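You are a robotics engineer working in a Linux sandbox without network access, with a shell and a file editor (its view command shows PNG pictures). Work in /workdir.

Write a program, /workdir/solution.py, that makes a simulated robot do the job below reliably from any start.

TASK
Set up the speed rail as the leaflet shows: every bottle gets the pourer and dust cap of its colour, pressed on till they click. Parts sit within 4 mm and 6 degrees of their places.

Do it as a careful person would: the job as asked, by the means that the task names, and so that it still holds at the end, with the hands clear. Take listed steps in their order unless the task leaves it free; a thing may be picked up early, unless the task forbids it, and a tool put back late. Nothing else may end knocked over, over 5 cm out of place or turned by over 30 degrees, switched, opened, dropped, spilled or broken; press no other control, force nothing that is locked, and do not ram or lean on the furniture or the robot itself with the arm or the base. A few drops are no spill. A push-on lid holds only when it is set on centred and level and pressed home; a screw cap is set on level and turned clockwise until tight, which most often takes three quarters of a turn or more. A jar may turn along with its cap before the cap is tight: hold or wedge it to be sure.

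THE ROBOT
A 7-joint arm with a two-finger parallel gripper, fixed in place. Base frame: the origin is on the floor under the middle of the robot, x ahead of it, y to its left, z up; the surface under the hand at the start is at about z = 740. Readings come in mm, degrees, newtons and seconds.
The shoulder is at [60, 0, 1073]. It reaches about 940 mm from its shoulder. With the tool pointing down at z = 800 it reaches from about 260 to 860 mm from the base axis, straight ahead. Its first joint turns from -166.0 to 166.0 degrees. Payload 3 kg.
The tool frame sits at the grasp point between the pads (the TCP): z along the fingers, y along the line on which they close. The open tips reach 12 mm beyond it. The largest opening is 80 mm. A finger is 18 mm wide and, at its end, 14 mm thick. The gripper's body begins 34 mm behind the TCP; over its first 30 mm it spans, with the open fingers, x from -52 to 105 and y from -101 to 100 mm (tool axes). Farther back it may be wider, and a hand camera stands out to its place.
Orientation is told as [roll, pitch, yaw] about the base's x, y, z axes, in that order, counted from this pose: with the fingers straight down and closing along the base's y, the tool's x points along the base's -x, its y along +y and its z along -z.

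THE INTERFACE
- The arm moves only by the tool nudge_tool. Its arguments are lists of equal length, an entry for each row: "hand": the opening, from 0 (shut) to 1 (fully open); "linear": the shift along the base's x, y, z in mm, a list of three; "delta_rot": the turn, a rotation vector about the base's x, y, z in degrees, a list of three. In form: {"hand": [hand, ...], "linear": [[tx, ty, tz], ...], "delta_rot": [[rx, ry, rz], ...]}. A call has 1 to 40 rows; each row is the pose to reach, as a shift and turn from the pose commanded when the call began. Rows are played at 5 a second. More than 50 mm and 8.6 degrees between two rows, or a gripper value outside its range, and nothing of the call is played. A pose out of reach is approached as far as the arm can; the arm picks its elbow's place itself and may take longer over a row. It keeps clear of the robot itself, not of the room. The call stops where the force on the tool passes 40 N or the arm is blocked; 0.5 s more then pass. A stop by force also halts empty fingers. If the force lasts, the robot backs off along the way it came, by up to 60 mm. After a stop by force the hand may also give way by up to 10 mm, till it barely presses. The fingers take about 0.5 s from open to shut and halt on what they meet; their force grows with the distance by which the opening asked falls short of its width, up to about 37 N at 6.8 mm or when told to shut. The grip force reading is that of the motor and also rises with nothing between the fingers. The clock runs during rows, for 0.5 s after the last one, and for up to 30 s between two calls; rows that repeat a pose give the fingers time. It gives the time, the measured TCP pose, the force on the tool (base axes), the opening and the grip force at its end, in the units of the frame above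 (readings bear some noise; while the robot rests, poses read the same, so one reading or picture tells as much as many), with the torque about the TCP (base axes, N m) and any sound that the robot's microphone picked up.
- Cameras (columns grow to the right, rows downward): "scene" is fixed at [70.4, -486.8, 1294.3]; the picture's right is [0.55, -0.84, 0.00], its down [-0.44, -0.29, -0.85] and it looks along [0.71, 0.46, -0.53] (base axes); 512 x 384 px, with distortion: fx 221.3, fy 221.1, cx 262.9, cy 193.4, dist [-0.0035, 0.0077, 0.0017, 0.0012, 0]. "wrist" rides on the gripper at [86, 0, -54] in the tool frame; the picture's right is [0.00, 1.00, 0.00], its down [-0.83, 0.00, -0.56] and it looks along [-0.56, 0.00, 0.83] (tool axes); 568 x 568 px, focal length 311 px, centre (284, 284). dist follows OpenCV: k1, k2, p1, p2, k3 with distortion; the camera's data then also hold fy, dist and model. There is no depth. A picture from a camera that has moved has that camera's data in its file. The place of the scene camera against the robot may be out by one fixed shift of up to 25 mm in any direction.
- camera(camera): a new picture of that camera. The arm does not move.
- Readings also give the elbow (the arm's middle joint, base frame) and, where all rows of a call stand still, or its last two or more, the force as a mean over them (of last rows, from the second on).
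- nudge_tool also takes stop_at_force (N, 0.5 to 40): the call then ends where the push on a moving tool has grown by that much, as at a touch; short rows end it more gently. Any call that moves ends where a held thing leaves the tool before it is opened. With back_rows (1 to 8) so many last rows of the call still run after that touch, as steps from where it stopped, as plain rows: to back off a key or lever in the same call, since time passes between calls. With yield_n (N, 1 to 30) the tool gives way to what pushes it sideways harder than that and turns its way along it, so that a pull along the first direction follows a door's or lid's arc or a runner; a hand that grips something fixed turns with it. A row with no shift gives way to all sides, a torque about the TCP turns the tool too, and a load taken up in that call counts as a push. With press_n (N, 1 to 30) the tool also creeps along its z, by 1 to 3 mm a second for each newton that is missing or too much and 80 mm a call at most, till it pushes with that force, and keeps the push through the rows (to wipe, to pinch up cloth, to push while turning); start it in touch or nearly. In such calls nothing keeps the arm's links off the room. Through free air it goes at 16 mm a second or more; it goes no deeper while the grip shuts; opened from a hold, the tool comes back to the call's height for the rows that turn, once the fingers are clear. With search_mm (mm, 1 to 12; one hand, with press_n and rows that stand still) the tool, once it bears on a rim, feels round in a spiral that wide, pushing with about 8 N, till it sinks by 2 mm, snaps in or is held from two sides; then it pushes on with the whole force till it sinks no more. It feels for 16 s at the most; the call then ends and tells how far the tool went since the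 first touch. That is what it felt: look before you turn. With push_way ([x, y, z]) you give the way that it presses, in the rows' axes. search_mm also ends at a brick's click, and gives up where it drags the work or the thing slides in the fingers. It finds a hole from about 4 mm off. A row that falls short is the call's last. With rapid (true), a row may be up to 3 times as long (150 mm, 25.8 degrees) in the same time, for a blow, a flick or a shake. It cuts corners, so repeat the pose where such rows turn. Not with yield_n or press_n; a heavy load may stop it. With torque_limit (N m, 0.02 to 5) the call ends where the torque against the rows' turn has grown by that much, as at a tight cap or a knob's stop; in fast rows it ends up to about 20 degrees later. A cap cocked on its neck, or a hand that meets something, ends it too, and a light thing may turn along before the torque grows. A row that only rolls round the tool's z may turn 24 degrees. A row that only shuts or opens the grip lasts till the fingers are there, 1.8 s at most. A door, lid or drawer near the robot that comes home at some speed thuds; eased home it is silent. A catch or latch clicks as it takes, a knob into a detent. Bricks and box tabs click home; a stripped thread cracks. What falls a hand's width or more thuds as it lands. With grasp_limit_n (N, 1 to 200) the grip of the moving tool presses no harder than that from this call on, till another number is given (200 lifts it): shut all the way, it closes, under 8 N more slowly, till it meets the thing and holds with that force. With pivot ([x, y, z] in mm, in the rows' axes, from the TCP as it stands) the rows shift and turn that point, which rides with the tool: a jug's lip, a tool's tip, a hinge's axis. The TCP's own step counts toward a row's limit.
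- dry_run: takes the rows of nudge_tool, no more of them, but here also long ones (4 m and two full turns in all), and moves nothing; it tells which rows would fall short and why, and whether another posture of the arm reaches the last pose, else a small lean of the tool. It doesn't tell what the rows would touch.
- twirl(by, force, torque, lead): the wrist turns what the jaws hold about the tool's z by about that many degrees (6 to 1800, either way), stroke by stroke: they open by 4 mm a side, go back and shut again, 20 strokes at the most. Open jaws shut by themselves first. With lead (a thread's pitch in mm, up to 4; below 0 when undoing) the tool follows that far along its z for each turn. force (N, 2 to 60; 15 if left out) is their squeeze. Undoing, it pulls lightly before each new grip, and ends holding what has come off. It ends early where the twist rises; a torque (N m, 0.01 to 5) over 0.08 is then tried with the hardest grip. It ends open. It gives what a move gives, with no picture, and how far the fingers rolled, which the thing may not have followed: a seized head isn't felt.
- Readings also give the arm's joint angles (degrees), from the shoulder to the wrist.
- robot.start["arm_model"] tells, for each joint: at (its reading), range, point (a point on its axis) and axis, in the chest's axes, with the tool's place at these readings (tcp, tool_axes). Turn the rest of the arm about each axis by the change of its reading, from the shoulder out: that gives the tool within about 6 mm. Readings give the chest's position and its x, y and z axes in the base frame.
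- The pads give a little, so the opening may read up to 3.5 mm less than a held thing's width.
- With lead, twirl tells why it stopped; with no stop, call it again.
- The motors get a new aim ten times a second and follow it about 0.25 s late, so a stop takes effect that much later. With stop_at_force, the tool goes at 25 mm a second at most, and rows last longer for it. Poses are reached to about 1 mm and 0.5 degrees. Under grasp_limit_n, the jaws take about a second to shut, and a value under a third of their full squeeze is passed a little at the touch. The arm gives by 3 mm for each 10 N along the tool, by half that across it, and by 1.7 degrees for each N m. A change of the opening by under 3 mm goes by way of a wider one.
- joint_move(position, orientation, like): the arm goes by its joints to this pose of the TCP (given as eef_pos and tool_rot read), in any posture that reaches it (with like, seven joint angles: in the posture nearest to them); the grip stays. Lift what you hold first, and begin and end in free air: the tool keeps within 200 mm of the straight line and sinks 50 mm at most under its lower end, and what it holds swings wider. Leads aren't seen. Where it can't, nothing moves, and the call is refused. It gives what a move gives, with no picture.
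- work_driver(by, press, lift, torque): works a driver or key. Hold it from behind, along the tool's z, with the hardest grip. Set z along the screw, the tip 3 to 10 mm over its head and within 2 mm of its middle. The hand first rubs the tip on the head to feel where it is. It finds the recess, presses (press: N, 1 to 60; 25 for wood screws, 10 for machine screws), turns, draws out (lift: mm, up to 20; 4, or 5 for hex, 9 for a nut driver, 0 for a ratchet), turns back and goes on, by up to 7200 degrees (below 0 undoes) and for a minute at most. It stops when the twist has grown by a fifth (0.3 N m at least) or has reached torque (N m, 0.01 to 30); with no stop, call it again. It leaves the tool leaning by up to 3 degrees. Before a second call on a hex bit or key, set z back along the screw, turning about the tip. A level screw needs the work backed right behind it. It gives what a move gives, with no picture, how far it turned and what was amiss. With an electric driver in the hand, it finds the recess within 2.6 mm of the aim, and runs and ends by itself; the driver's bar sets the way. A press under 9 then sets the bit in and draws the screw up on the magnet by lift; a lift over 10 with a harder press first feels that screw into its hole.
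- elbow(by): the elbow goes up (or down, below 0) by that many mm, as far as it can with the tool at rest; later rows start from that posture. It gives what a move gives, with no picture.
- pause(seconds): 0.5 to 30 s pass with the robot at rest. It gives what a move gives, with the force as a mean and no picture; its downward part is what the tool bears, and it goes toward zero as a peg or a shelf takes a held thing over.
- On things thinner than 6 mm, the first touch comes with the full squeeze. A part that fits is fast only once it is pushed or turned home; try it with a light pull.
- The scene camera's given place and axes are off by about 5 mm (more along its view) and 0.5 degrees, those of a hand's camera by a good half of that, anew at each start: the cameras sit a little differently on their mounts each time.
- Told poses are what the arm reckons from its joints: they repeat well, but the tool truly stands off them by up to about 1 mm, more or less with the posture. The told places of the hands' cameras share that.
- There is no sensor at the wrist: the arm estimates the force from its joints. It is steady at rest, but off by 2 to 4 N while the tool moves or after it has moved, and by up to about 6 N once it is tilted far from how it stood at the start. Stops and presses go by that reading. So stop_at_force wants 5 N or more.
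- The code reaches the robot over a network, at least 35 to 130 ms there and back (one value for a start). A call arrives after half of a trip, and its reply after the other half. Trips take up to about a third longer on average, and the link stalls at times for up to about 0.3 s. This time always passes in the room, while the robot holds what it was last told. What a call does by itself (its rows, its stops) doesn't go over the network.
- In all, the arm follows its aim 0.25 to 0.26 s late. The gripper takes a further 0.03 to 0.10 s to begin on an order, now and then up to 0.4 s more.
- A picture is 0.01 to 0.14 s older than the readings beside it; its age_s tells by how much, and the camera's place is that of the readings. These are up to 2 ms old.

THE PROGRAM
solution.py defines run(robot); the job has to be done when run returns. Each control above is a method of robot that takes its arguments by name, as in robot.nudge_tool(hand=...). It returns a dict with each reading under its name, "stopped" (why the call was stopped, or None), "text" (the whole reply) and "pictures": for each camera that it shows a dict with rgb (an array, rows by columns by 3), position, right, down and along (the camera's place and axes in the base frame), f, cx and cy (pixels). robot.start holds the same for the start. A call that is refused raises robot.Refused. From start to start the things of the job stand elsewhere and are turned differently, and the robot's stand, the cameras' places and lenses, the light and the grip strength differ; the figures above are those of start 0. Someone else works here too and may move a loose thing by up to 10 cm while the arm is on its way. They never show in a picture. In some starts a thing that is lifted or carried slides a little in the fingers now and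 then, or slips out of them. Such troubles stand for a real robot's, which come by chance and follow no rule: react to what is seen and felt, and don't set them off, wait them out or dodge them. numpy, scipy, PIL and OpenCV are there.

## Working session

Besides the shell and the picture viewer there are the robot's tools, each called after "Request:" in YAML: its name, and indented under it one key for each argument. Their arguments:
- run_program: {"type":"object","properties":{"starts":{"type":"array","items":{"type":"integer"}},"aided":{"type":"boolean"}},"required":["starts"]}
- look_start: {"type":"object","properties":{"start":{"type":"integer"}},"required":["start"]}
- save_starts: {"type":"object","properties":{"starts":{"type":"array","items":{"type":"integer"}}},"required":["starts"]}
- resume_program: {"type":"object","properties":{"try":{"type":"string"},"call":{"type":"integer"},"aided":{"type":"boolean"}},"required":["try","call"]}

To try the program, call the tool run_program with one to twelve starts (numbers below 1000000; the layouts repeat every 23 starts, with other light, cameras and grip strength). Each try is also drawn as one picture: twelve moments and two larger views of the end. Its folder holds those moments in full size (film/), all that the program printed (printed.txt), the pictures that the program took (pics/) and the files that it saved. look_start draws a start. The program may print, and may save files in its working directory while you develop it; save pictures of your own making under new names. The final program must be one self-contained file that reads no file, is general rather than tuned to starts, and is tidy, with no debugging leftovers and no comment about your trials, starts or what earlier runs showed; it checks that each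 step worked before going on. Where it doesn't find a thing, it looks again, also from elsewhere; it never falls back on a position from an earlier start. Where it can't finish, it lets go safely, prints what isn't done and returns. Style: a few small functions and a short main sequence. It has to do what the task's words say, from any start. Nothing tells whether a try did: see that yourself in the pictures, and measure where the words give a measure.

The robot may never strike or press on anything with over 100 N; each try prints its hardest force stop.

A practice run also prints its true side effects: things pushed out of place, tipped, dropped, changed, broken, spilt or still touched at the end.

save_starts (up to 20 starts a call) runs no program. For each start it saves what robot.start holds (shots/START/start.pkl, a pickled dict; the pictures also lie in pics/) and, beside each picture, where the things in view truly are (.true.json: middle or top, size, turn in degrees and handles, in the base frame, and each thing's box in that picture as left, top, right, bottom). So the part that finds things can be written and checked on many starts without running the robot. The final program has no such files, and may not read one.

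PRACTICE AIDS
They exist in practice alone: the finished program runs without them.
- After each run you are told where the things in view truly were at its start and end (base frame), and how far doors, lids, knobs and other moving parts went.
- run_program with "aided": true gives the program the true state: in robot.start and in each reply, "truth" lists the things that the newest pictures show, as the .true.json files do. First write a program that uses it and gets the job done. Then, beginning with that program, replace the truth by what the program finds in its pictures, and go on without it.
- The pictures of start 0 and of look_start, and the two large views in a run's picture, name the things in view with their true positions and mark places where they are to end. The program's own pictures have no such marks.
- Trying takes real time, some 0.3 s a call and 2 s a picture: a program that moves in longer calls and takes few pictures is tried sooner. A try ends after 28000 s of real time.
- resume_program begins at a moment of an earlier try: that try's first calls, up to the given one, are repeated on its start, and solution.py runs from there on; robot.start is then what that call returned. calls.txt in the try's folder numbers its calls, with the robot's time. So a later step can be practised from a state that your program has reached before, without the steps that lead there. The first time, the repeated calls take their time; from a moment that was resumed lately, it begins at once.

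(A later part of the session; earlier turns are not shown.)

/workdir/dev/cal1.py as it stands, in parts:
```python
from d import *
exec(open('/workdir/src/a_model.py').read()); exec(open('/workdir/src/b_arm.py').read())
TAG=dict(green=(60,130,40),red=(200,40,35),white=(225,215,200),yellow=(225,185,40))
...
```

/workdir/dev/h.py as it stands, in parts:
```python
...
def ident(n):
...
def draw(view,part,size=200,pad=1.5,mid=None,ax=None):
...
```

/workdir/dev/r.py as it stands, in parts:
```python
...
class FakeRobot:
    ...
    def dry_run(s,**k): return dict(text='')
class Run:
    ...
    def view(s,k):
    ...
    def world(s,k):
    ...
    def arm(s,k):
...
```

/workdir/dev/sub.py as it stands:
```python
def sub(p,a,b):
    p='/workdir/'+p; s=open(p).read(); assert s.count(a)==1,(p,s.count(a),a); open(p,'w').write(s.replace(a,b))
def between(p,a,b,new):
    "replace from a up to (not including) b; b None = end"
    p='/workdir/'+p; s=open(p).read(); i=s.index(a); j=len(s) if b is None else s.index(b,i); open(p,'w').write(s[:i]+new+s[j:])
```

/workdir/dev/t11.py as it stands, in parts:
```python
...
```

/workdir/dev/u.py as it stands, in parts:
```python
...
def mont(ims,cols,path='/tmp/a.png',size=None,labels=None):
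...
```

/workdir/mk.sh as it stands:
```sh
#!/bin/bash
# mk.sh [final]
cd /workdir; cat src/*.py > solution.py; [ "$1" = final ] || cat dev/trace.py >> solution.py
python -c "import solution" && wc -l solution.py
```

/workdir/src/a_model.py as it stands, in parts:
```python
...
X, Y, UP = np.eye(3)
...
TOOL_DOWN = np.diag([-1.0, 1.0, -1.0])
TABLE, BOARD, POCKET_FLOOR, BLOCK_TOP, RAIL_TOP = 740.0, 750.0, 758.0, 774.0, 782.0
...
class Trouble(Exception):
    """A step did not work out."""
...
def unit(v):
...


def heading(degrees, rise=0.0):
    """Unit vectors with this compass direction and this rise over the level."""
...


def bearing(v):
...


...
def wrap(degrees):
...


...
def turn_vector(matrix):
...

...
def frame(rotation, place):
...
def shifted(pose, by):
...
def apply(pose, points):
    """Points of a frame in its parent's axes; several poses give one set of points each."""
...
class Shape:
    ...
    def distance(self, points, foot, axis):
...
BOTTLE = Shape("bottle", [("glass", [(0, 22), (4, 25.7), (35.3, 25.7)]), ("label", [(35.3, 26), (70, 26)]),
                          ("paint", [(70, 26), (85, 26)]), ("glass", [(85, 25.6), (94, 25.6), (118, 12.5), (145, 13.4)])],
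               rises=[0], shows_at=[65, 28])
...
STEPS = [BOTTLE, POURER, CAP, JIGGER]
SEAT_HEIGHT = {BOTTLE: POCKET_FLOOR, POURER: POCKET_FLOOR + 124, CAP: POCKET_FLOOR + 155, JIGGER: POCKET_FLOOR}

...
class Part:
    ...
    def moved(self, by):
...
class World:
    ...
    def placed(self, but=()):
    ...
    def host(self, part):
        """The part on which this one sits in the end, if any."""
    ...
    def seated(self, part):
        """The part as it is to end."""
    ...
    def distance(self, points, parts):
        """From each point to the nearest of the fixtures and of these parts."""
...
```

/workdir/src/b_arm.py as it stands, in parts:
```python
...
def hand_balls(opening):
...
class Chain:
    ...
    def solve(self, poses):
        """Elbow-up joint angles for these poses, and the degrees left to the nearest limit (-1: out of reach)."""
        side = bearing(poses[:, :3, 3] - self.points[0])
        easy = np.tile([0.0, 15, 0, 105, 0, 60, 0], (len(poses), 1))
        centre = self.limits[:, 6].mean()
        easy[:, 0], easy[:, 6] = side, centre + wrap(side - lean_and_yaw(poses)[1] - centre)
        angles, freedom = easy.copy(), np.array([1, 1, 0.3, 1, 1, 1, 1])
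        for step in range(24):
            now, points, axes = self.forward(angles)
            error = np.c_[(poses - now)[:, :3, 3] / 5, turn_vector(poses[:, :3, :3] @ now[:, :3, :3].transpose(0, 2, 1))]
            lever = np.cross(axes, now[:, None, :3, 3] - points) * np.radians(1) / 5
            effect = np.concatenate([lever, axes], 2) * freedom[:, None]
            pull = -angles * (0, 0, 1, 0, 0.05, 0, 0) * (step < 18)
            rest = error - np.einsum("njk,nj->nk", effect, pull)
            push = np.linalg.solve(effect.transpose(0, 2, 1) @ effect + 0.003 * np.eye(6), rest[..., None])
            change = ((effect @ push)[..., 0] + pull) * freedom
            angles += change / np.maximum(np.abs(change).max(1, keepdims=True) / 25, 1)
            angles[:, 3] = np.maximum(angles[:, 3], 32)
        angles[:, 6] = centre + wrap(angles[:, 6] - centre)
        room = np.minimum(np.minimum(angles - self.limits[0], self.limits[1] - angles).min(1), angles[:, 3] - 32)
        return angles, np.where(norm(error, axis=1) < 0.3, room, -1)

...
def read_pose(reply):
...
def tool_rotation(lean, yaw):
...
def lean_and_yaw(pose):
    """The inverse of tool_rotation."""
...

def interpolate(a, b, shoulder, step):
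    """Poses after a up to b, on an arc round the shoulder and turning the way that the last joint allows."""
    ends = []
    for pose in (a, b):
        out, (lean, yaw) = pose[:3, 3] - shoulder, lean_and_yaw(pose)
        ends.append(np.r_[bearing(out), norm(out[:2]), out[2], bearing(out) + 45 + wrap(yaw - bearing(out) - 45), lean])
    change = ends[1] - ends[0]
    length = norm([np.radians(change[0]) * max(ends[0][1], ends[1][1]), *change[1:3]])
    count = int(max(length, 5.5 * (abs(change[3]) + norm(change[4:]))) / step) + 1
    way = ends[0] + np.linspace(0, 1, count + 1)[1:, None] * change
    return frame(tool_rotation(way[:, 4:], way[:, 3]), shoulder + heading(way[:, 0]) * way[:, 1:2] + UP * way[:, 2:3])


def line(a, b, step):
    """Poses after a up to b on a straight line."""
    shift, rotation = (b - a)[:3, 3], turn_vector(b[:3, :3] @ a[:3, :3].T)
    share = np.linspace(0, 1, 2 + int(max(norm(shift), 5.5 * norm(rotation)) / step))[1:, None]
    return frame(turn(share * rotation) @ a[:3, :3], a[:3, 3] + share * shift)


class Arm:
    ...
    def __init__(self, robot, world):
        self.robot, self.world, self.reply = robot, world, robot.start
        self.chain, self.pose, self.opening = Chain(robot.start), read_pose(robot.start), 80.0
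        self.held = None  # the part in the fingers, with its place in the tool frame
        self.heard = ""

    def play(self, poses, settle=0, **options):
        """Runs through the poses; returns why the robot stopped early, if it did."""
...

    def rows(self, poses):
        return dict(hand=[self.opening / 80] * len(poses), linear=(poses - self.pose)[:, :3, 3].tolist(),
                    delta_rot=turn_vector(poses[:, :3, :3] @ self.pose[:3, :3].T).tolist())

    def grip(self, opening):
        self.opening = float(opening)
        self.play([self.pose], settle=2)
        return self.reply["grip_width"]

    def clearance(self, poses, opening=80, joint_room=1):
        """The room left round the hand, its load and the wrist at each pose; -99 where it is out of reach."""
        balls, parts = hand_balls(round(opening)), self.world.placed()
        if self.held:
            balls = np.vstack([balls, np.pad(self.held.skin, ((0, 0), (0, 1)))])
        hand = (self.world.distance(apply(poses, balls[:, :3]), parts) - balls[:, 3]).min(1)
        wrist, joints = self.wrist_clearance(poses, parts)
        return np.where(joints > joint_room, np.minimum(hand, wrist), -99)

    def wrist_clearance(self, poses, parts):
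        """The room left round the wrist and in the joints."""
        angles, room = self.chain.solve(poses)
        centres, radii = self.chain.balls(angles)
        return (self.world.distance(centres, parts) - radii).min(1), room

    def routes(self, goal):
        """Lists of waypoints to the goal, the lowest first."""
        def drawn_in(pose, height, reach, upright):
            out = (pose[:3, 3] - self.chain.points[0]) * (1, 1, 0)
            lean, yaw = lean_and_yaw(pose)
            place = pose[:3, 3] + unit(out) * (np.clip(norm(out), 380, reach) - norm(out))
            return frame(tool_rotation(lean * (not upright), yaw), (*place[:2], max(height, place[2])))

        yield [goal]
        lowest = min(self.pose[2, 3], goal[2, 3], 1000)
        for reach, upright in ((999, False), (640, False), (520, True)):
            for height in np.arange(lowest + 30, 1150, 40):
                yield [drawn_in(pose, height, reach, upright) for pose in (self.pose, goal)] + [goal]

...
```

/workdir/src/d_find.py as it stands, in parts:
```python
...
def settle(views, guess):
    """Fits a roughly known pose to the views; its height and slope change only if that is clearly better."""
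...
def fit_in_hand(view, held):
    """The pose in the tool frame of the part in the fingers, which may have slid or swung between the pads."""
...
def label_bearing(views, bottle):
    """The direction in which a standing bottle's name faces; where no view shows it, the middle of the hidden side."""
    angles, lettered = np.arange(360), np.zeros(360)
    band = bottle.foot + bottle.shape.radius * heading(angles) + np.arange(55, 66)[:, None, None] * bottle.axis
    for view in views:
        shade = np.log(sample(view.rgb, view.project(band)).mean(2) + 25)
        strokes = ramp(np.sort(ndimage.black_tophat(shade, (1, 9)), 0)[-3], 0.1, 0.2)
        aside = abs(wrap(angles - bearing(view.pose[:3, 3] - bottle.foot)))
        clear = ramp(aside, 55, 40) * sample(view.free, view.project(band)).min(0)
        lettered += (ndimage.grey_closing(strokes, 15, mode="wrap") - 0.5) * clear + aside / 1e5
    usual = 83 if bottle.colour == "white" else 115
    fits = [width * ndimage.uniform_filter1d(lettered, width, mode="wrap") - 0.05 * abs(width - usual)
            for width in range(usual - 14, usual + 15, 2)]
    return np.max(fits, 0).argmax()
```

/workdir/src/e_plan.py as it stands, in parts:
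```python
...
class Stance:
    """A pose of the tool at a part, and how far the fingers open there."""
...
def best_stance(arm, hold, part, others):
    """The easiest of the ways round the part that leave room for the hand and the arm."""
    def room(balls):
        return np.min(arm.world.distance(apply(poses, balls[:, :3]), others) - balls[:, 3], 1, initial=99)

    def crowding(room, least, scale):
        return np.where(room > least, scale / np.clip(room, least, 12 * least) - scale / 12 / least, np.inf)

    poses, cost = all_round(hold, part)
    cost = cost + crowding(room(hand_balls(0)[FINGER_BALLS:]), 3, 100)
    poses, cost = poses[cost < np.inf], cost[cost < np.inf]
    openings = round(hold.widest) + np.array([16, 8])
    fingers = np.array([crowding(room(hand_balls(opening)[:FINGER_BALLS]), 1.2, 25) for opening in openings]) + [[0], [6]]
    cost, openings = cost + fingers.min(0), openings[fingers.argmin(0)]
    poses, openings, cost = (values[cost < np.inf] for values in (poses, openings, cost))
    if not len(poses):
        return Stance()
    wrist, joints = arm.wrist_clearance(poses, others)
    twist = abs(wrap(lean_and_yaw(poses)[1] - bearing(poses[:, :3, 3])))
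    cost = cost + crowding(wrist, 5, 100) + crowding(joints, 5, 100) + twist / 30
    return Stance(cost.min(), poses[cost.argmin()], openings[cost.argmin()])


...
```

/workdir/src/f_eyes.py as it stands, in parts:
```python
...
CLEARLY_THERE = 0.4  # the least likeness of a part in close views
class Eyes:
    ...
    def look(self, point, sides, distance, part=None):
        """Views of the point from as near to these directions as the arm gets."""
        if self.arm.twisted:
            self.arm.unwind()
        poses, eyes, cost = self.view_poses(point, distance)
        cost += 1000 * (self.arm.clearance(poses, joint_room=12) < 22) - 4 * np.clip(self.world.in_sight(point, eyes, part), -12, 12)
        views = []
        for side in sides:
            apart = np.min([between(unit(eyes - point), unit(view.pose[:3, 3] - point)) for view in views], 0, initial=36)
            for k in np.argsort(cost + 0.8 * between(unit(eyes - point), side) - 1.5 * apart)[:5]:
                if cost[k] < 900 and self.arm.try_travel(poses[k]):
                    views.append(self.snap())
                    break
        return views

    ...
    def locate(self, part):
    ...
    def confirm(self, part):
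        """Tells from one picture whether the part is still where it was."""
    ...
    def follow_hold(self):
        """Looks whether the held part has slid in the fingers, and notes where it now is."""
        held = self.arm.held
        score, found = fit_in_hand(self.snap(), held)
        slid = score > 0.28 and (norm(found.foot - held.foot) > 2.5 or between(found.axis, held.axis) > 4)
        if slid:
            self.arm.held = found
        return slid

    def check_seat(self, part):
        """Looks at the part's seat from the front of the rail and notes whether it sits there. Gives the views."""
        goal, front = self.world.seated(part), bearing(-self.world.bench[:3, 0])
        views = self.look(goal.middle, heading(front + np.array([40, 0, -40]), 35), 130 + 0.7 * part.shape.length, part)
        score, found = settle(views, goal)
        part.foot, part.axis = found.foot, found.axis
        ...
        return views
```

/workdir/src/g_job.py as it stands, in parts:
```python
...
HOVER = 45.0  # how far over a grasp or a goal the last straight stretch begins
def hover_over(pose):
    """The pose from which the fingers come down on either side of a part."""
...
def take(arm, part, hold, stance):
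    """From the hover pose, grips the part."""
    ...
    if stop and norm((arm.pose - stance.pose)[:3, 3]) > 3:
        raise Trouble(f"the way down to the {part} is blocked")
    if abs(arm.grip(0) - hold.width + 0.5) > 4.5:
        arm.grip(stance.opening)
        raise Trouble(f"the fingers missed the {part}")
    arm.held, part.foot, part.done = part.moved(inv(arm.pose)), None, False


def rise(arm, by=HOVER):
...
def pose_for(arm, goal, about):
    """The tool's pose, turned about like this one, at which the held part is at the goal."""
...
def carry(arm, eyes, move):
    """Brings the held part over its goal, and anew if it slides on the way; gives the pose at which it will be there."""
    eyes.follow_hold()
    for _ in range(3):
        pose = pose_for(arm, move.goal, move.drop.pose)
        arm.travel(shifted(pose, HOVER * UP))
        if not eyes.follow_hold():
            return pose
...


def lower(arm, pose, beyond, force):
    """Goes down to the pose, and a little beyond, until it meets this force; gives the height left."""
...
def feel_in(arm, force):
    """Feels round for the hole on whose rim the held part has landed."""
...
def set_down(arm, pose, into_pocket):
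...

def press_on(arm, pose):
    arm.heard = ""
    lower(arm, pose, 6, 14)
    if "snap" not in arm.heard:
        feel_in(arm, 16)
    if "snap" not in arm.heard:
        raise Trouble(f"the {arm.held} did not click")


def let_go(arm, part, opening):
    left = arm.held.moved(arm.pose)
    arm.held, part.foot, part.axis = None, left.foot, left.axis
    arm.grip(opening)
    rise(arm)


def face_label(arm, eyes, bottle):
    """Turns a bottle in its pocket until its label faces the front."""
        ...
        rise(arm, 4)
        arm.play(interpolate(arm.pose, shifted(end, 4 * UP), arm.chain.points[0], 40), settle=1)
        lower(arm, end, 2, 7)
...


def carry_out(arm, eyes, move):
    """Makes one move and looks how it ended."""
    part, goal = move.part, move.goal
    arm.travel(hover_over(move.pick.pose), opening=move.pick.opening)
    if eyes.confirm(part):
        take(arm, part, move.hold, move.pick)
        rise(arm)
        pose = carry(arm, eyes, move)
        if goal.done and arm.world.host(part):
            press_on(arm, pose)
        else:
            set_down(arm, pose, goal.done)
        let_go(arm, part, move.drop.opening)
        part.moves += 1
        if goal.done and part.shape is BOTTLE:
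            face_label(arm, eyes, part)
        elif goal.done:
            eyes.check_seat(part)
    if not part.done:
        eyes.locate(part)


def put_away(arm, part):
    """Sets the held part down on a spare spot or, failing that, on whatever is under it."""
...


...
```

View /tmp/a.png

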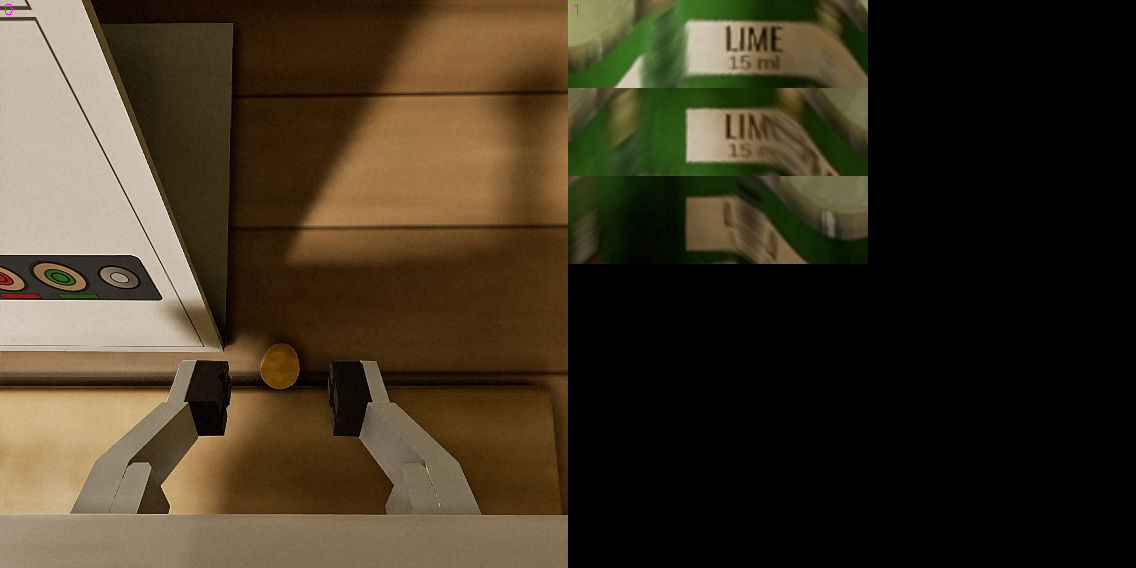

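```bash
cd /workdir && python - <<'EOF'
import sys; sys.path.insert(0,'dev')
from sub import *
sub('src/d_find.py','usual = 83 if bottle.colour == "white" else 115','usual = dict(white=83, green=59).get(bottle.colour, 115)  # how far round the bottle the name runs')
between('src/b_arm.py','def interpolate','def line','')
between('src/b_arm.py','    def rows(self','    def grip','''    def rows(self, poses):
        turns = turn_vector(poses[:, :3, :3] @ self.pose[:3, :3].T)
        for before, now in zip(turns, turns[1:]):  # go on past half a turn without a jump
            now -= 360 * unit(now) * (norm(now - before) > 180)
        return dict(hand=[self.opening / 80] * len(poses), linear=(poses - self.pose)[:, :3, 3].tolist(), delta_rot=turns.tolist())

''')
between('src/b_arm.py','    def clearance','    def wrist_clearance','''    def clearance(self, poses, opening=80):
        """The room left round the hand, its load and the wrist at each pose, and the room left in the joints."""
        balls, parts = hand_balls(round(opening)), self.world.placed()
        if self.held:
            balls = np.vstack([balls, np.pad(self.held.skin, ((0, 0), (0, 1)))])
        hand = (self.world.distance(apply(poses, balls[:, :3]), parts) - balls[:, 3]).min(1)
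        wrist, joints = self.wrist_clearance(poses, parts)
        return np.minimum(hand, wrist), joints

''')
between('src/b_arm.py','    def routes',None,'''    def routes(self, goal, step):
        """Ways to the goal, the lowest first: on arcs round the shoulder, turning the way that the last joint allows."""
        def through(*knots):
            rows = []
            for a, b in zip(knots, knots[1:]):
                side, out, up, twist, *lean = b - a
                length = max(norm([np.radians(side) * max(a[1], b[1]), out, up]), 5.5 * (abs(side + twist) + norm(lean)))
                rows.append(np.linspace(a, b, 2 + int(length / step))[1:])
            side, out, up, twist, *lean = np.vstack(rows).T
            return frame(tool_rotation(np.transpose(lean), side + twist), base + heading(side) * out[:, None] + UP * up[:, None])

        ends, base = np.array([self.pose, goal]), self.chain.points[0] * (1, 1, 0)
        angles = np.vstack([self.reply["joint angles"], self.chain.solve(ends[1:])[0]])
        places, (leans, yaws) = ends[:, :3, 3] - base, lean_and_yaw(ends)
        twists = -angles[:, 6] - angles[:, 4] * np.cos(np.radians(angles[:, 5]))
        twists += wrap(yaws - bearing(places) - twists)
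        knots = np.c_[bearing(places), norm(places[:, :2], axis=1), places[:, 2], twists, leans]
        yield through(*knots)
        for near, far, twist, lean in ((380, 999, 360, 90), (380, 640, 360, 90), (480, 520, 110, 0)):
            for height in np.arange(min(*places[:, 2], 1000) + 30, 1150, 40):
                lows, highs = (-180, near, height, -twist, -lean, -lean, 0), (180, far, 2000, twist, lean, lean, 0)
                yield through(knots[0], *np.clip(knots, lows, highs), knots[1])

    def try_travel(self, goal, opening=80, onward=()):
        """Goes through free air to the goal, where an empty hand takes this opening; tells whether there was a way.

        onward: the poses that the arm has to reach from there.
        """
        ends, on_the_way = np.array([self.pose, goal]), min(self.reply["grip_width"], opening)
        at_ends = np.clip(self.clearance(ends, on_the_way)[0], -8, 16) - 2
        for poses in self.routes(goal, 20 if self.held else 36):
            wanted = np.minimum((at_ends + norm(poses[:, None, :2, 3] - ends[:, :2, 3], axis=2) / 6).min(1), 25)
            if (self.clearance(poses, on_the_way)[0] >= wanted).all() and self.reaches(np.array([*poses, *onward])):
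                if not self.held and opening < self.opening:
                    self.grip(opening)
                if stop := self.play(poses, settle=2):
                    raise Trouble(stop)
                if not self.held and opening > self.opening:
                    self.grip(opening)
                return True
        return False

    def travel(self, goal, opening=80, onward=()):
        if self.twisted and not self.held:
            self.unwind()
        if not (self.try_travel(goal, opening, onward) or self.unwind() and self.try_travel(goal, opening, onward)):
            self.failed.append(goal)
            raise Trouble("no free way for the arm")

    def reaches(self, poses):
        some = poses[::-1][::(len(poses) + 39) // 40][::-1]
        return "would fall short" not in self.robot.dry_run(**self.rows(some))["text"]

    @property
    def twisted(self):
        _, _, upper_arm, _, forearm, _, _ = self.reply["joint angles"]
        return abs(upper_arm) > 85 or abs(forearm) > 125

    def unwind(self, side=None):
        """Goes high up on this side of the robot and takes the plain elbow-up posture; tells whether it could."""
        side = np.clip(bearing(self.pose[:3, 3]), -45, 75) if side is None else side
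        goal = frame(tool_rotation(5 * Y, side), self.chain.points[0] * (1, 1, 0) + 430 * heading(side) + 1150 * UP)
        way_there = (goal - self.pose)[:3, 3]
        if self.world.bench is None:
            self.play(line(self.pose, shifted(self.pose, way_there * UP), 36))
        elif not any(map(self.try_travel, (goal, shifted(self.pose, way_there), shifted(self.pose, way_there * UP)))):
            return False
        orientation = Rotation.from_matrix(goal[:3, :3] @ TOOL_DOWN).as_euler("xyz", degrees=True)
        self.reply = self.robot.joint_move(position=goal[:3, 3].tolist(), orientation=orientation.tolist(),
                                           like=self.chain.solve(goal[None])[0][0].tolist())
        self.pose = read_pose(self.reply) if self.reply["stopped"] else goal
        return not self.reply["stopped"]
''')
sub('src/b_arm.py','''        self.heard = ""
''','''        self.heard, self.failed = "", []  # the sounds so far, and the poses at which something went wrong
''')
sub('src/b_arm.py','''        return angles, np.where(norm(error, axis=1) < 0.3, room, -1)''','''        bend = angles[:, 5] * np.cos(np.radians(angles[:, 4]))  # a wrist that is bent back is apt to flip over
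        return angles, np.where(norm(error, axis=1) < 0.3, np.minimum(room, 20 + bend), -1)''')
sub('src/f_eyes.py','''        cost += 1000 * (self.arm.clearance(poses, joint_room=12) < 22) - 4''','''        room, joints = self.arm.clearance(poses)
        cost += 1000 * ((room < 22) | (joints < 12)) - 4''')
sub('src/e_plan.py','''    return Stance(cost.min(), poses[cost.argmin()], openings[cost.argmin()])''','''    for failed in arm.failed:
        cost += 40 * ((norm((poses - failed)[:, :3, 3], axis=1) < 70) & (norm((poses - failed)[:, :3, :3], axis=(1, 2)) < 0.6))
    return Stance(cost.min(), poses[cost.argmin()], openings[cost.argmin()])''')
sub('src/g_job.py','''        arm.play(interpolate(arm.pose, shifted(end, 4 * UP), arm.chain.points[0], 40), settle=1)''','''        arm.play(next(arm.routes(shifted(end, 4 * UP), 40)), settle=1)''')
sub('src/g_job.py','''opening=move.pick.opening)''','''move.pick.opening, [move.pick.pose])''')
sub('src/g_job.py','''        arm.travel(shifted(pose, HOVER * UP))''','''        arm.travel(shifted(pose, HOVER * UP), onward=[pose])''')
sub('src/g_job.py','''        raise Trouble(f"the way down to the {part} is blocked")''','''        arm.failed.append(stance.pose)
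        raise Trouble(f"the way down to the {part} is blocked")''')
sub('src/g_job.py','''        arm.grip(stance.opening)
''','''        arm.failed.append(stance.pose)
        arm.grip(stance.opening)
''')
EOF
cat > dev/t_hand.py <<'EOF'
# in-hand fits against truth: uses the hold noted at the grip as the prior
import sys; sys.path.insert(0,'/workdir/dev')
from r import *
def cases(runs):
    for run in runs:
        R=Run(run);held=None
        for k,x in enumerate(R.shots):
            if not x['held']: held=None;continue
            c,nm=x['held'][0].split(' ',1);sh=next(s for s in STEPS if s.name==nm)
            held=held or Part(sh,c,*x['held'][1:])
            tr=[t for t in x['truth'] or [] if ident(t['name'])==(sh,c)]
            if tr: yield run,x['n'],R.view(k),held,x['pose'],tr[0]
def err(p,pose,t):
    q=p.moved(pose);return norm(q.foot+q.axis*q.shape.length/2-t['centre']),abs(between(q.axis,UP)-t['tilt'])
if __name__=='__main__':
    ims=[];lab=[];E=[]
    for run,n,v,h,pose,t in cases(sys.argv[1:]):
        s,f=fit_in_hand(v,h);e0,e1=err(h,pose,t),err(f,pose,t);E.append((*e0,*e1))
        if max(e0[0],e1[0])>2.6 or max(e0[1],e1[1])>3.5:
            print(run[4:],n,h,'%.2f prior %.1f %.0f fit %.1f %.0f'%(s,*e0,*e1),f.foot-h.foot)
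            ims+=[draw(v,h.moved(pose)),draw(v,f.moved(pose))];lab+=[n,'fit']
    print(len(E),np.mean(E,0));mont(ims[:24],6,labels=lab)
EOF
python dev/t_hand.py 009_start1 010_start0 010_start4 010_start7
```

```text
start1 295 black bottle 0.58 prior 2.5 1 fit 4.4 3 [-2.19 -0.41 -2.91]
start1 321 black bottle 0.55 prior 49.3 40 fit 2.7 1 [-93.03  -0.45  33.99]
start1 412 white bottle 0.43 prior 1.2 1 fit 4.5 1 [-1.89 -0.63 -6.34]
start1 632 yellow bottle 0.55 prior 1.2 0 fit 3.1 0 [ 0.81  0.16 -2.2 ]
start0 221 black bottle 0.65 prior 1.8 0 fit 2.6 0 [-0.46  0.2  -2.14]
start0 711 black dust cap 0.53 prior 0.8 0 fit 2.8 1 [ 1.15  0.33 -2.49]
start4 398 black bottle 0.64 prior 0.6 0 fit 3.3 1 [-1.14 -0.17 -2.41]
start4 540 red bottle 0.60 prior 1.4 1 fit 3.3 1 [ 0.35  0.35 -2.5 ]
start4 543 red bottle 0.61 prior 1.3 1 fit 2.8 1 [ 0.31  0.39 -2.47]
start4 740 white pourer 0.68 prior 1.4 1 fit 2.9 1 [ 2.28 -0.83 -1.17]
start4 839 white dust cap 0.88 prior 1.6 0 fit 3.6 2 [ 1.68 -0.62 -0.73]
start7 369 black bottle 0.59 prior 0.7 1 fit 3.0 1 [ 1.72  0.56 -1.91]
start7 486 white bottle 0.55 prior 1.5 0 fit 3.4 1 [ 1.9   0.53 -2.13]
start7 744 white pourer 0.67 prior 0.5 0 fit 2.7 2 [ 2.45 -0.15 -2.3 ]
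start7 1555 green dust cap 0.80 prior 1.5 0 fit 1.0 6 [ 0.68 -0.28 -0.27]
118 [1.51 0.59 1.48 0.98]
```

View /tmp/a.png

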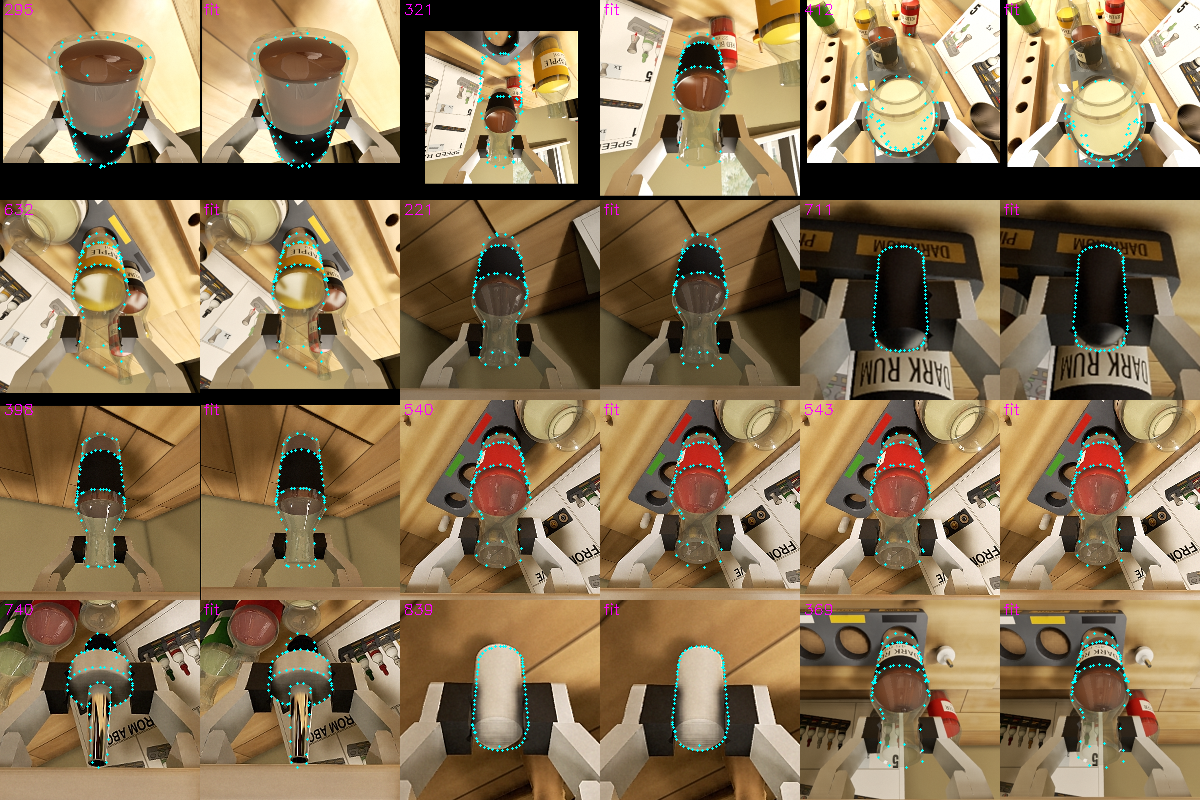

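```bash
cd /workdir && python - <<'EOF'
import sys; sys.path.insert(0,'dev')
from sub import *
sub('src/f_eyes.py','> 2.5 or between(found.axis, held.axis) > 4)','> 4.5 or between(found.axis, held.axis) > 8)')
sub('src/a_model.py','CAP: POCKET_FLOOR + 155','CAP: POCKET_FLOOR + 156')
between('src/f_eyes.py','    def check_seat',None,'''    def check_seat(self, part, clicked=False):
        """Looks at the part's seat from the front of the rail and notes whether it sits there. Gives the views."""
        goal, front = self.world.seated(part), bearing(-self.world.bench[:3, 0])
        views = self.look(goal.middle, heading(front + np.array([40, 0, -40]), 35), 130 + 0.7 * part.shape.length, part)
        score, found = settle(views, goal)
        seen = score > CLEARLY_THERE - 0.1 and norm(found.foot - goal.foot) < 3.5 and between(found.axis, UP) < 5
        if seen:
            part.foot, part.axis = found.foot, found.axis
        part.done = bool(seen or clicked)
        return views
''')
between('src/g_job.py','def press_on','def let_go','''def press_on(arm, pose):
    """Presses the held part home; tells whether it clicked."""
    arm.heard = ""
    if lower(arm, pose, 8, 14) > 8 and "snap" not in arm.heard:
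        feel_in(arm, 16)
    if "snap" not in arm.heard:
        if (arm.pose - pose)[2, 3] > 8:
            raise Trouble(f"the {arm.held} does not go on")
        lower(arm, arm.pose, 12, 22)
    return "snap" in arm.heard


''')
between('src/g_job.py','def carry_out','def put_away','''def carry_out(arm, eyes, move):
    """Makes one move and looks how it ended."""
    part, goal = move.part, move.goal
    arm.travel(hover_over(move.pick.pose), move.pick.opening, [move.pick.pose])
    if eyes.confirm(part):
        push_on = goal.done and arm.world.host(part)
        loosely_on = push_on and norm((part.foot - goal.foot) / (4, 4, 12)) < 1
        take(arm, part, move.hold, move.pick)
        pose = pose_for(arm, goal, arm.pose) if loosely_on else carry(arm, eyes, move)
        clicked = press_on(arm, pose) if push_on else set_down(arm, pose, goal.done)
        let_go(arm, part, move.drop.opening)
        part.moves += 1
        if goal.done and part.shape is BOTTLE:
            face_label(arm, eyes, part)
        elif goal.done:
            eyes.check_seat(part, clicked)
    if not part.done:
        eyes.locate(part)


''')
sub('src/g_job.py','''    eyes.follow_hold()
    for''','''    rise(arm)
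    eyes.follow_hold()
    for''')
EOF
./mk.sh; cd dev; (./par.sh t11.py 1 2 3 5 6 8 9 13 14 16 17 18 19 21 22 > /tmp/plan.txt 2>&1 &)
```

```text
1456 solution.py
```

Request:
run_program:
  starts: [1,2,3,4,5,6]
  aided: true

```text
start 1: the program ran to its end; ended at 1581 s after 1028 calls; force stops 0; side effects: none; picture: runs/013_start1/film.png
truly, at the start (base frame, mm): small rum bottle middle [669.0, -491.0, 765.0], turned 0.0 degrees; small pineapple bottle middle [637.0, 248.0, 822.0], turned -66.0 degrees; small syrup bottle middle [381.0, -257.0, 765.0], turned -84.0 degrees; small bitter bottle middle [758.0, 279.0, 822.0], turned -40.0 degrees; small lime bottle middle [508.0, 349.0, 822.0], turned 160.0 degrees; short jigger middle [763.0, -13.0, 791.0], turned 25.0 degrees; black pourer middle [441.0, 137.0, 770.0], turned 109.0 degrees; black dust cap middle [469.0, -30.0, 749.0], turned 87.0 degrees; yellow pourer middle [735.0, 377.0, 770.0], turned 118.0 degrees; yellow dust cap middle [504.0, -359.0, 768.0], turned 76.0 degrees; white pourer middle [443.0, 56.0, 757.0], turned 81.0 degrees; white dust cap middle [773.0, -179.0, 768.0], turned 116.0 degrees; red pourer middle [734.0, 124.0, 780.0], turned 24.0 degrees; red dust cap middle [728.0, -238.0, 768.0], turned 56.0 degrees; green pourer middle [750.0, -94.0, 780.0], turned 66.0 degrees; green dust cap middle [481.0, -92.0, 758.0], turned 127.0 degrees
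truly, at the end (base frame, mm): small rum bottle middle [664.0, 155.0, 830.0], turned -89.0 degrees; small pineapple bottle middle [663.0, 82.0, 830.0], turned -89.0 degrees; small syrup bottle middle [665.0, 12.0, 830.0], turned -92.0 degrees; small bitter bottle middle [664.0, -61.0, 830.0], turned -90.0 degrees; small lime bottle middle [664.0, -133.0, 830.0], turned -87.0 degrees; short jigger middle [663.0, -199.0, 799.0], turned 32.0 degrees; black pourer middle [664.0, 155.0, 912.0], turned 108.0 degrees; black dust cap middle [664.0, 155.0, 932.0], turned -106.0 degrees; yellow pourer middle [663.0, 82.0, 912.0], turned 134.0 degrees; yellow dust cap middle [663.0, 82.0, 932.0], turned 143.0 degrees; white pourer middle [665.0, 12.0, 912.0], turned -29.0 degrees; white dust cap middle [665.0, 12.0, 932.0], turned 139.0 degrees; red pourer middle [664.0, -61.0, 912.0], turned -1.0 degrees; red dust cap middle [664.0, -61.0, 932.0], turned 62.0 degrees; green pourer middle [664.0, -133.0, 912.0], turned -21.0 degrees; green dust cap middle [664.0, -133.0, 932.0], turned 96.0 degrees
Trying again: the white bottle slipped from the fingers.
Trying again: the yellow bottle slipped from the fingers.
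The speed rail is set up.

start 2: the program ran to its end; ended at 1759 s after 990 calls; force stops 0; side effects: none; picture: runs/013_start2/film.png
truly, at the start (base frame, mm): small rum bottle middle [780.0, -384.0, 766.0], turned 3.0 degrees; small pineapple bottle middle [597.0, 411.0, 822.0], turned -48.0 degrees; small syrup bottle middle [885.0, -197.0, 765.0], turned -88.0 degrees; small bitter bottle middle [451.0, 304.0, 812.0], turned -33.0 degrees; small lime bottle middle [639.0, 505.0, 812.0], turned 177.0 degrees; short jigger middle [762.0, -43.0, 791.0], turned -135.0 degrees; black pourer middle [766.0, 65.0, 780.0], turned -44.0 degrees; black dust cap middle [578.0, 106.0, 768.0], turned 56.0 degrees; yellow pourer middle [704.0, 441.0, 780.0], turned -109.0 degrees; yellow dust cap middle [688.0, -314.0, 758.0], turned 156.0 degrees; white pourer middle [461.0, 232.0, 770.0], turned 176.0 degrees; white dust cap middle [471.0, 93.0, 758.0], turned 60.0 degrees; red pourer middle [805.0, 357.0, 770.0], turned 140.0 degrees; red dust cap middle [474.0, -177.0, 749.0], turned 89.0 degrees; green pourer middle [683.0, 336.0, 780.0], turned -94.0 degrees; green dust cap middle [632.0, -219.0, 768.0], turned -43.0 degrees
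truly, at the end (base frame, mm): small rum bottle middle [665.0, 255.0, 830.0], turned -87.0 degrees; small pineapple bottle middle [664.0, 182.0, 830.0], turned -89.0 degrees; small syrup bottle middle [885.0, -197.0, 765.0], turned -88.0 degrees; small bitter bottle middle [663.0, 39.0, 830.0], turned -91.0 degrees; small lime bottle middle [664.0, -32.0, 830.0], turned -90.0 degrees; short jigger middle [664.0, -99.0, 799.0], turned 173.0 degrees; black pourer middle [665.0, 255.0, 912.0], turned -46.0 degrees; black dust cap middle [665.0, 255.0, 932.0], turned 92.0 degrees; yellow pourer middle [664.0, 182.0, 912.0], turned -94.0 degrees; yellow dust cap middle [664.0, 182.0, 932.0], turned -156.0 degrees; white pourer middle [461.0, 232.0, 770.0], turned 176.0 degrees; white dust cap middle [340.0, -81.0, 758.0], turned 15.0 degrees; red pourer middle [663.0, 39.0, 912.0], turned -25.0 degrees; red dust cap middle [663.0, 39.0, 932.0], turned 135.0 degrees; green pourer middle [664.0, -32.0, 912.0], turned 93.0 degrees; green dust cap middle [664.0, -32.0, 932.0], turned -22.0 degrees
Trying again: the green dust cap slipped from the fingers.
Not done: white bottle, white pourer, white dust cap.

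start 3: the program ran to its end; ended at 1407 s after 926 calls; force stops 0; side effects: none; picture: runs/013_start3/film.png
truly, at the start (base frame, mm): small rum bottle middle [878.0, -322.0, 765.0], turned -83.0 degrees; small pineapple bottle middle [451.0, 57.0, 812.0], turned -155.0 degrees; small syrup bottle middle [731.0, -432.0, 812.0], turned -39.0 degrees; small bitter bottle middle [668.0, 271.0, 822.0], turned -171.0 degrees; small lime bottle middle [459.0, 186.0, 812.0], turned -92.0 degrees; short jigger middle [602.0, -442.0, 760.0], turned -1.0 degrees; black pourer middle [567.0, 92.0, 780.0], turned 77.0 degrees; black dust cap middle [506.0, -36.0, 768.0], turned 97.0 degrees; yellow pourer middle [573.0, 175.0, 780.0], turned -4.0 degrees; yellow dust cap middle [780.0, -119.0, 768.0], turned 142.0 degrees; white pourer middle [463.0, -131.0, 757.0], turned -68.0 degrees; white dust cap middle [768.0, -197.0, 768.0], turned 173.0 degrees; red pourer middle [708.0, 405.0, 770.0], turned 44.0 degrees; red dust cap middle [474.0, -107.0, 749.0], turned -96.0 degrees; green pourer middle [483.0, 259.0, 770.0], turned -154.0 degrees; green dust cap middle [471.0, -284.0, 749.0], turned -86.0 degrees
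truly, at the end (base frame, mm): small rum bottle middle [664.0, 155.0, 830.0], turned -87.0 degrees; small pineapple bottle middle [665.0, 84.0, 830.0], turned -86.0 degrees; small syrup bottle middle [663.0, 11.0, 830.0], turned -92.0 degrees; small bitter bottle middle [664.0, -61.0, 830.0], turned -90.0 degrees; small lime bottle middle [663.0, -133.0, 830.0], turned -88.0 degrees; short jigger middle [663.0, -200.0, 799.0], turned 117.0 degrees; black pourer middle [664.0, 155.0, 912.0], turned 96.0 degrees; black dust cap middle [664.0, 155.0, 932.0], turned 126.0 degrees; yellow pourer middle [665.0, 84.0, 912.0], turned 50.0 degrees; yellow dust cap middle [665.0, 84.0, 932.0], turned 163.0 degrees; white pourer middle [663.0, 11.0, 912.0], turned -15.0 degrees; white dust cap middle [663.0, 11.0, 932.0], turned -171.0 degrees; red pourer middle [664.0, -61.0, 912.0], turned -26.0 degrees; red dust cap middle [664.0, -61.0, 933.0], turned 155.0 degrees; green pourer middle [663.0, -133.0, 912.0], turned 147.0 degrees; green dust cap middle [663.0, -133.0, 932.0], turned 140.0 degrees
Trying again: the green dust cap slipped from the fingers.
The speed rail is set up.

start 4: the program ran to its end; ended at 1615 s after 1087 calls; force stops 0; side effects: none; picture: runs/013_start4/film.png
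truly, at the start (base frame, mm): small rum bottle middle [660.0, -629.0, 812.0], turned 2.0 degrees; small pineapple bottle middle [749.0, -183.0, 822.0], turned -107.0 degrees; small syrup bottle middle [549.0, -565.0, 822.0], turned -99.0 degrees; small bitter bottle middle [688.0, 136.0, 822.0], turned 19.0 degrees; small lime bottle middle [814.0, 78.0, 812.0], turned 136.0 degrees; short jigger middle [458.0, -412.0, 781.0], turned -119.0 degrees; black pourer middle [735.0, 35.0, 780.0], turned -33.0 degrees; black dust cap middle [471.0, -222.0, 758.0], turned -103.0 degrees; yellow pourer middle [566.0, 58.0, 780.0], turned -18.0 degrees; yellow dust cap middle [796.0, -464.0, 758.0], turned 21.0 degrees; white pourer middle [483.0, 89.0, 770.0], turned 42.0 degrees; white dust cap middle [680.0, -491.0, 768.0], turned 24.0 degrees; red pourer middle [458.0, -311.0, 770.0], turned -155.0 degrees; red dust cap middle [515.0, -263.0, 768.0], turned -133.0 degrees; green pourer middle [438.0, -46.0, 770.0], turned -57.0 degrees; green dust cap middle [570.0, -117.0, 768.0], turned -53.0 degrees
truly, at the end (base frame, mm): small rum bottle middle [663.0, -45.0, 830.0], turned -90.0 degrees; small pineapple bottle middle [664.0, -117.0, 830.0], turned -89.0 degrees; small syrup bottle middle [664.0, -189.0, 830.0], turned -89.0 degrees; small bitter bottle middle [665.0, -261.0, 830.0], turned -91.0 degrees; small lime bottle middle [664.0, -334.0, 830.0], turned -89.0 degrees; short jigger middle [664.0, -400.0, 799.0], turned -118.0 degrees; black pourer middle [663.0, -45.0, 912.0], turned -41.0 degrees; black dust cap middle [663.0, -45.0, 932.0], turned -103.0 degrees; yellow pourer middle [664.0, -117.0, 912.0], turned -70.0 degrees; yellow dust cap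 middle [255.0, -360.0, 758.0], turned 73.0 degrees; white pourer middle [664.0, -189.0, 912.0], turned -3.0 degrees; white dust cap middle [664.0, -189.0, 932.0], turned 47.0 degrees; red pourer middle [665.0, -261.0, 912.0], turned -162.0 degrees; red dust cap middle [665.0, -261.0, 932.0], turned -141.0 degrees; green pourer middle [664.0, -334.0, 912.0], turned -102.0 degrees; green dust cap middle [664.0, -334.0, 932.0], turned -85.0 degrees
Not done: yellow dust cap.

start 5: the program ran to its end; ended at 1559 s after 1031 calls; force stops 0; side effects: none; picture: runs/013_start5/film.png
truly, at the start (base frame, mm): small rum bottle middle [700.0, -391.0, 766.0], turned -176.0 degrees; small pineapple bottle middle [751.0, 244.0, 822.0], turned 83.0 degrees; small syrup bottle middle [496.0, -253.0, 822.0], turned 104.0 degrees; small bitter bottle middle [568.0, 438.0, 822.0], turned -155.0 degrees; small lime bottle middle [737.0, 547.0, 766.0], turned -180.0 degrees; short jigger middle [648.0, -181.0, 791.0], turned 38.0 degrees; black pourer middle [480.0, 304.0, 770.0], turned -75.0 degrees; black dust cap middle [476.0, -77.0, 758.0], turned -109.0 degrees; yellow pourer middle [831.0, 339.0, 770.0], turned 102.0 degrees; yellow dust cap middle [555.0, -16.0, 768.0], turned 93.0 degrees; white pourer middle [579.0, 48.0, 780.0], turned 92.0 degrees; white dust cap middle [586.0, 223.0, 768.0], turned -55.0 degrees; red pourer middle [804.0, 399.0, 770.0], turned -168.0 degrees; red dust cap middle [798.0, -59.0, 759.0], turned -88.0 degrees; green pourer middle [457.0, 155.0, 770.0], turned 177.0 degrees; green dust cap middle [740.0, 98.0, 768.0], turned -19.0 degrees
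truly, at the end (base frame, mm): small rum bottle middle [663.0, 255.0, 830.0], turned -89.0 degrees; small pineapple bottle middle [664.0, 184.0, 830.0], turned -87.0 degrees; small syrup bottle middle [665.0, 111.0, 830.0], turned -89.0 degrees; small bitter bottle middle [665.0, 38.0, 830.0], turned -89.0 degrees; small lime bottle middle [340.0, 522.0, 766.0], turned 37.0 degrees; short jigger middle [664.0, -99.0, 799.0], turned 16.0 degrees; black pourer middle [663.0, 255.0, 912.0], turned -52.0 degrees; black dust cap middle [663.0, 255.0, 932.0], turned -88.0 degrees; yellow pourer middle [664.0, 184.0, 912.0], turned -142.0 degrees; yellow dust cap middle [531.0, -51.0, 759.0], turned 117.0 degrees; white pourer middle [665.0, 111.0, 912.0], turned 115.0 degrees; white dust cap middle [665.0, 111.0, 932.0], turned -21.0 degrees; red pourer middle [665.0, 38.0, 912.0], turned -48.0 degrees; red dust cap middle [665.0, 38.0, 932.0], turned -68.0 degrees; green pourer middle [457.0, 155.0, 770.0], turned 177.0 degrees; green dust cap middle [386.0, 278.0, 758.0], turned -3.0 degrees
Trying again: the red dust cap slipped from the fingers.
Trying again: the yellow dust cap slipped from the fingers.
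Not done: green bottle, green pourer, yellow dust cap, green dust cap.

start 6: the program ran to its end; ended at 1241 s after 854 calls; force stops 0; side effects: none; picture: runs/013_start6/film.png
truly, at the start (base frame, mm): small rum bottle middle [602.0, 44.0, 766.0], turned -45.0 degrees; small pineapple bottle middle [351.0, 648.0, 822.0], turned 167.0 degrees; small syrup bottle middle [742.0, 219.0, 822.0], turned 174.0 degrees; small bitter bottle middle [214.0, 474.0, 812.0], turned -33.0 degrees; small lime bottle middle [477.0, 752.0, 812.0], turned -165.0 degrees; short jigger middle [856.0, 179.0, 781.0], turned 155.0 degrees; black pourer middle [222.0, 648.0, 780.0], turned 142.0 degrees; black dust cap middle [459.0, 234.0, 758.0], turned 70.0 degrees; yellow pourer middle [206.0, 588.0, 780.0], turned -40.0 degrees; yellow dust cap middle [864.0, 337.0, 758.0], turned 46.0 degrees; white pourer middle [503.0, 179.0, 770.0], turned 110.0 degrees; white dust cap middle [426.0, 463.0, 768.0], turned -159.0 degrees; red pourer middle [327.0, 415.0, 770.0], turned -130.0 degrees; red dust cap middle [794.0, 317.0, 768.0], turned -25.0 degrees; green pourer middle [411.0, 312.0, 770.0], turned 71.0 degrees; green dust cap middle [530.0, 587.0, 768.0], turned -159.0 degrees
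truly, at the end (base frame, mm): small rum bottle middle [430.0, 580.0, 830.0], turned -45.0 degrees; small pineapple bottle middle [483.0, 529.0, 830.0], turned -43.0 degrees; small syrup bottle middle [532.0, 477.0, 830.0], turned -47.0 degrees; small bitter bottle middle [584.0, 425.0, 830.0], turned -42.0 degrees; small lime bottle middle [635.0, 376.0, 830.0], turned -42.0 degrees; short jigger middle [682.0, 327.0, 799.0], turned -131.0 degrees; black pourer middle [430.0, 580.0, 912.0], turned 149.0 degrees; black dust cap middle [430.0, 580.0, 932.0], turned 91.0 degrees; yellow pourer middle [483.0, 529.0, 912.0], turned -47.0 degrees; yellow dust cap middle [483.0, 529.0, 932.0], turned 149.0 degrees; white pourer middle [532.0, 477.0, 912.0], turned 87.0 degrees; white dust cap middle [532.0, 477.0, 932.0], turned -166.0 degrees; red pourer middle [584.0, 425.0, 912.0], turned -174.0 degrees; red dust cap middle [584.0, 425.0, 932.0], turned -32.0 degrees; green pourer middle [635.0, 376.0, 912.0], turned 26.0 degrees; green dust cap middle [635.0, 376.0, 932.0], turned 140.0 degrees
Trying again: the white dust cap does not go on.
The speed rail is set up.
```

```bash
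cd /workdir; cat /tmp/o1 /tmp/o2 | grep -v "^   s" | tr '\n' ' ' | cut -c1-1500
```

```text
1    moves 20 22s 3    moves 22 46s 6    moves 17 8s 9    moves 19 24s 14    moves 21 26s 17 2 
```

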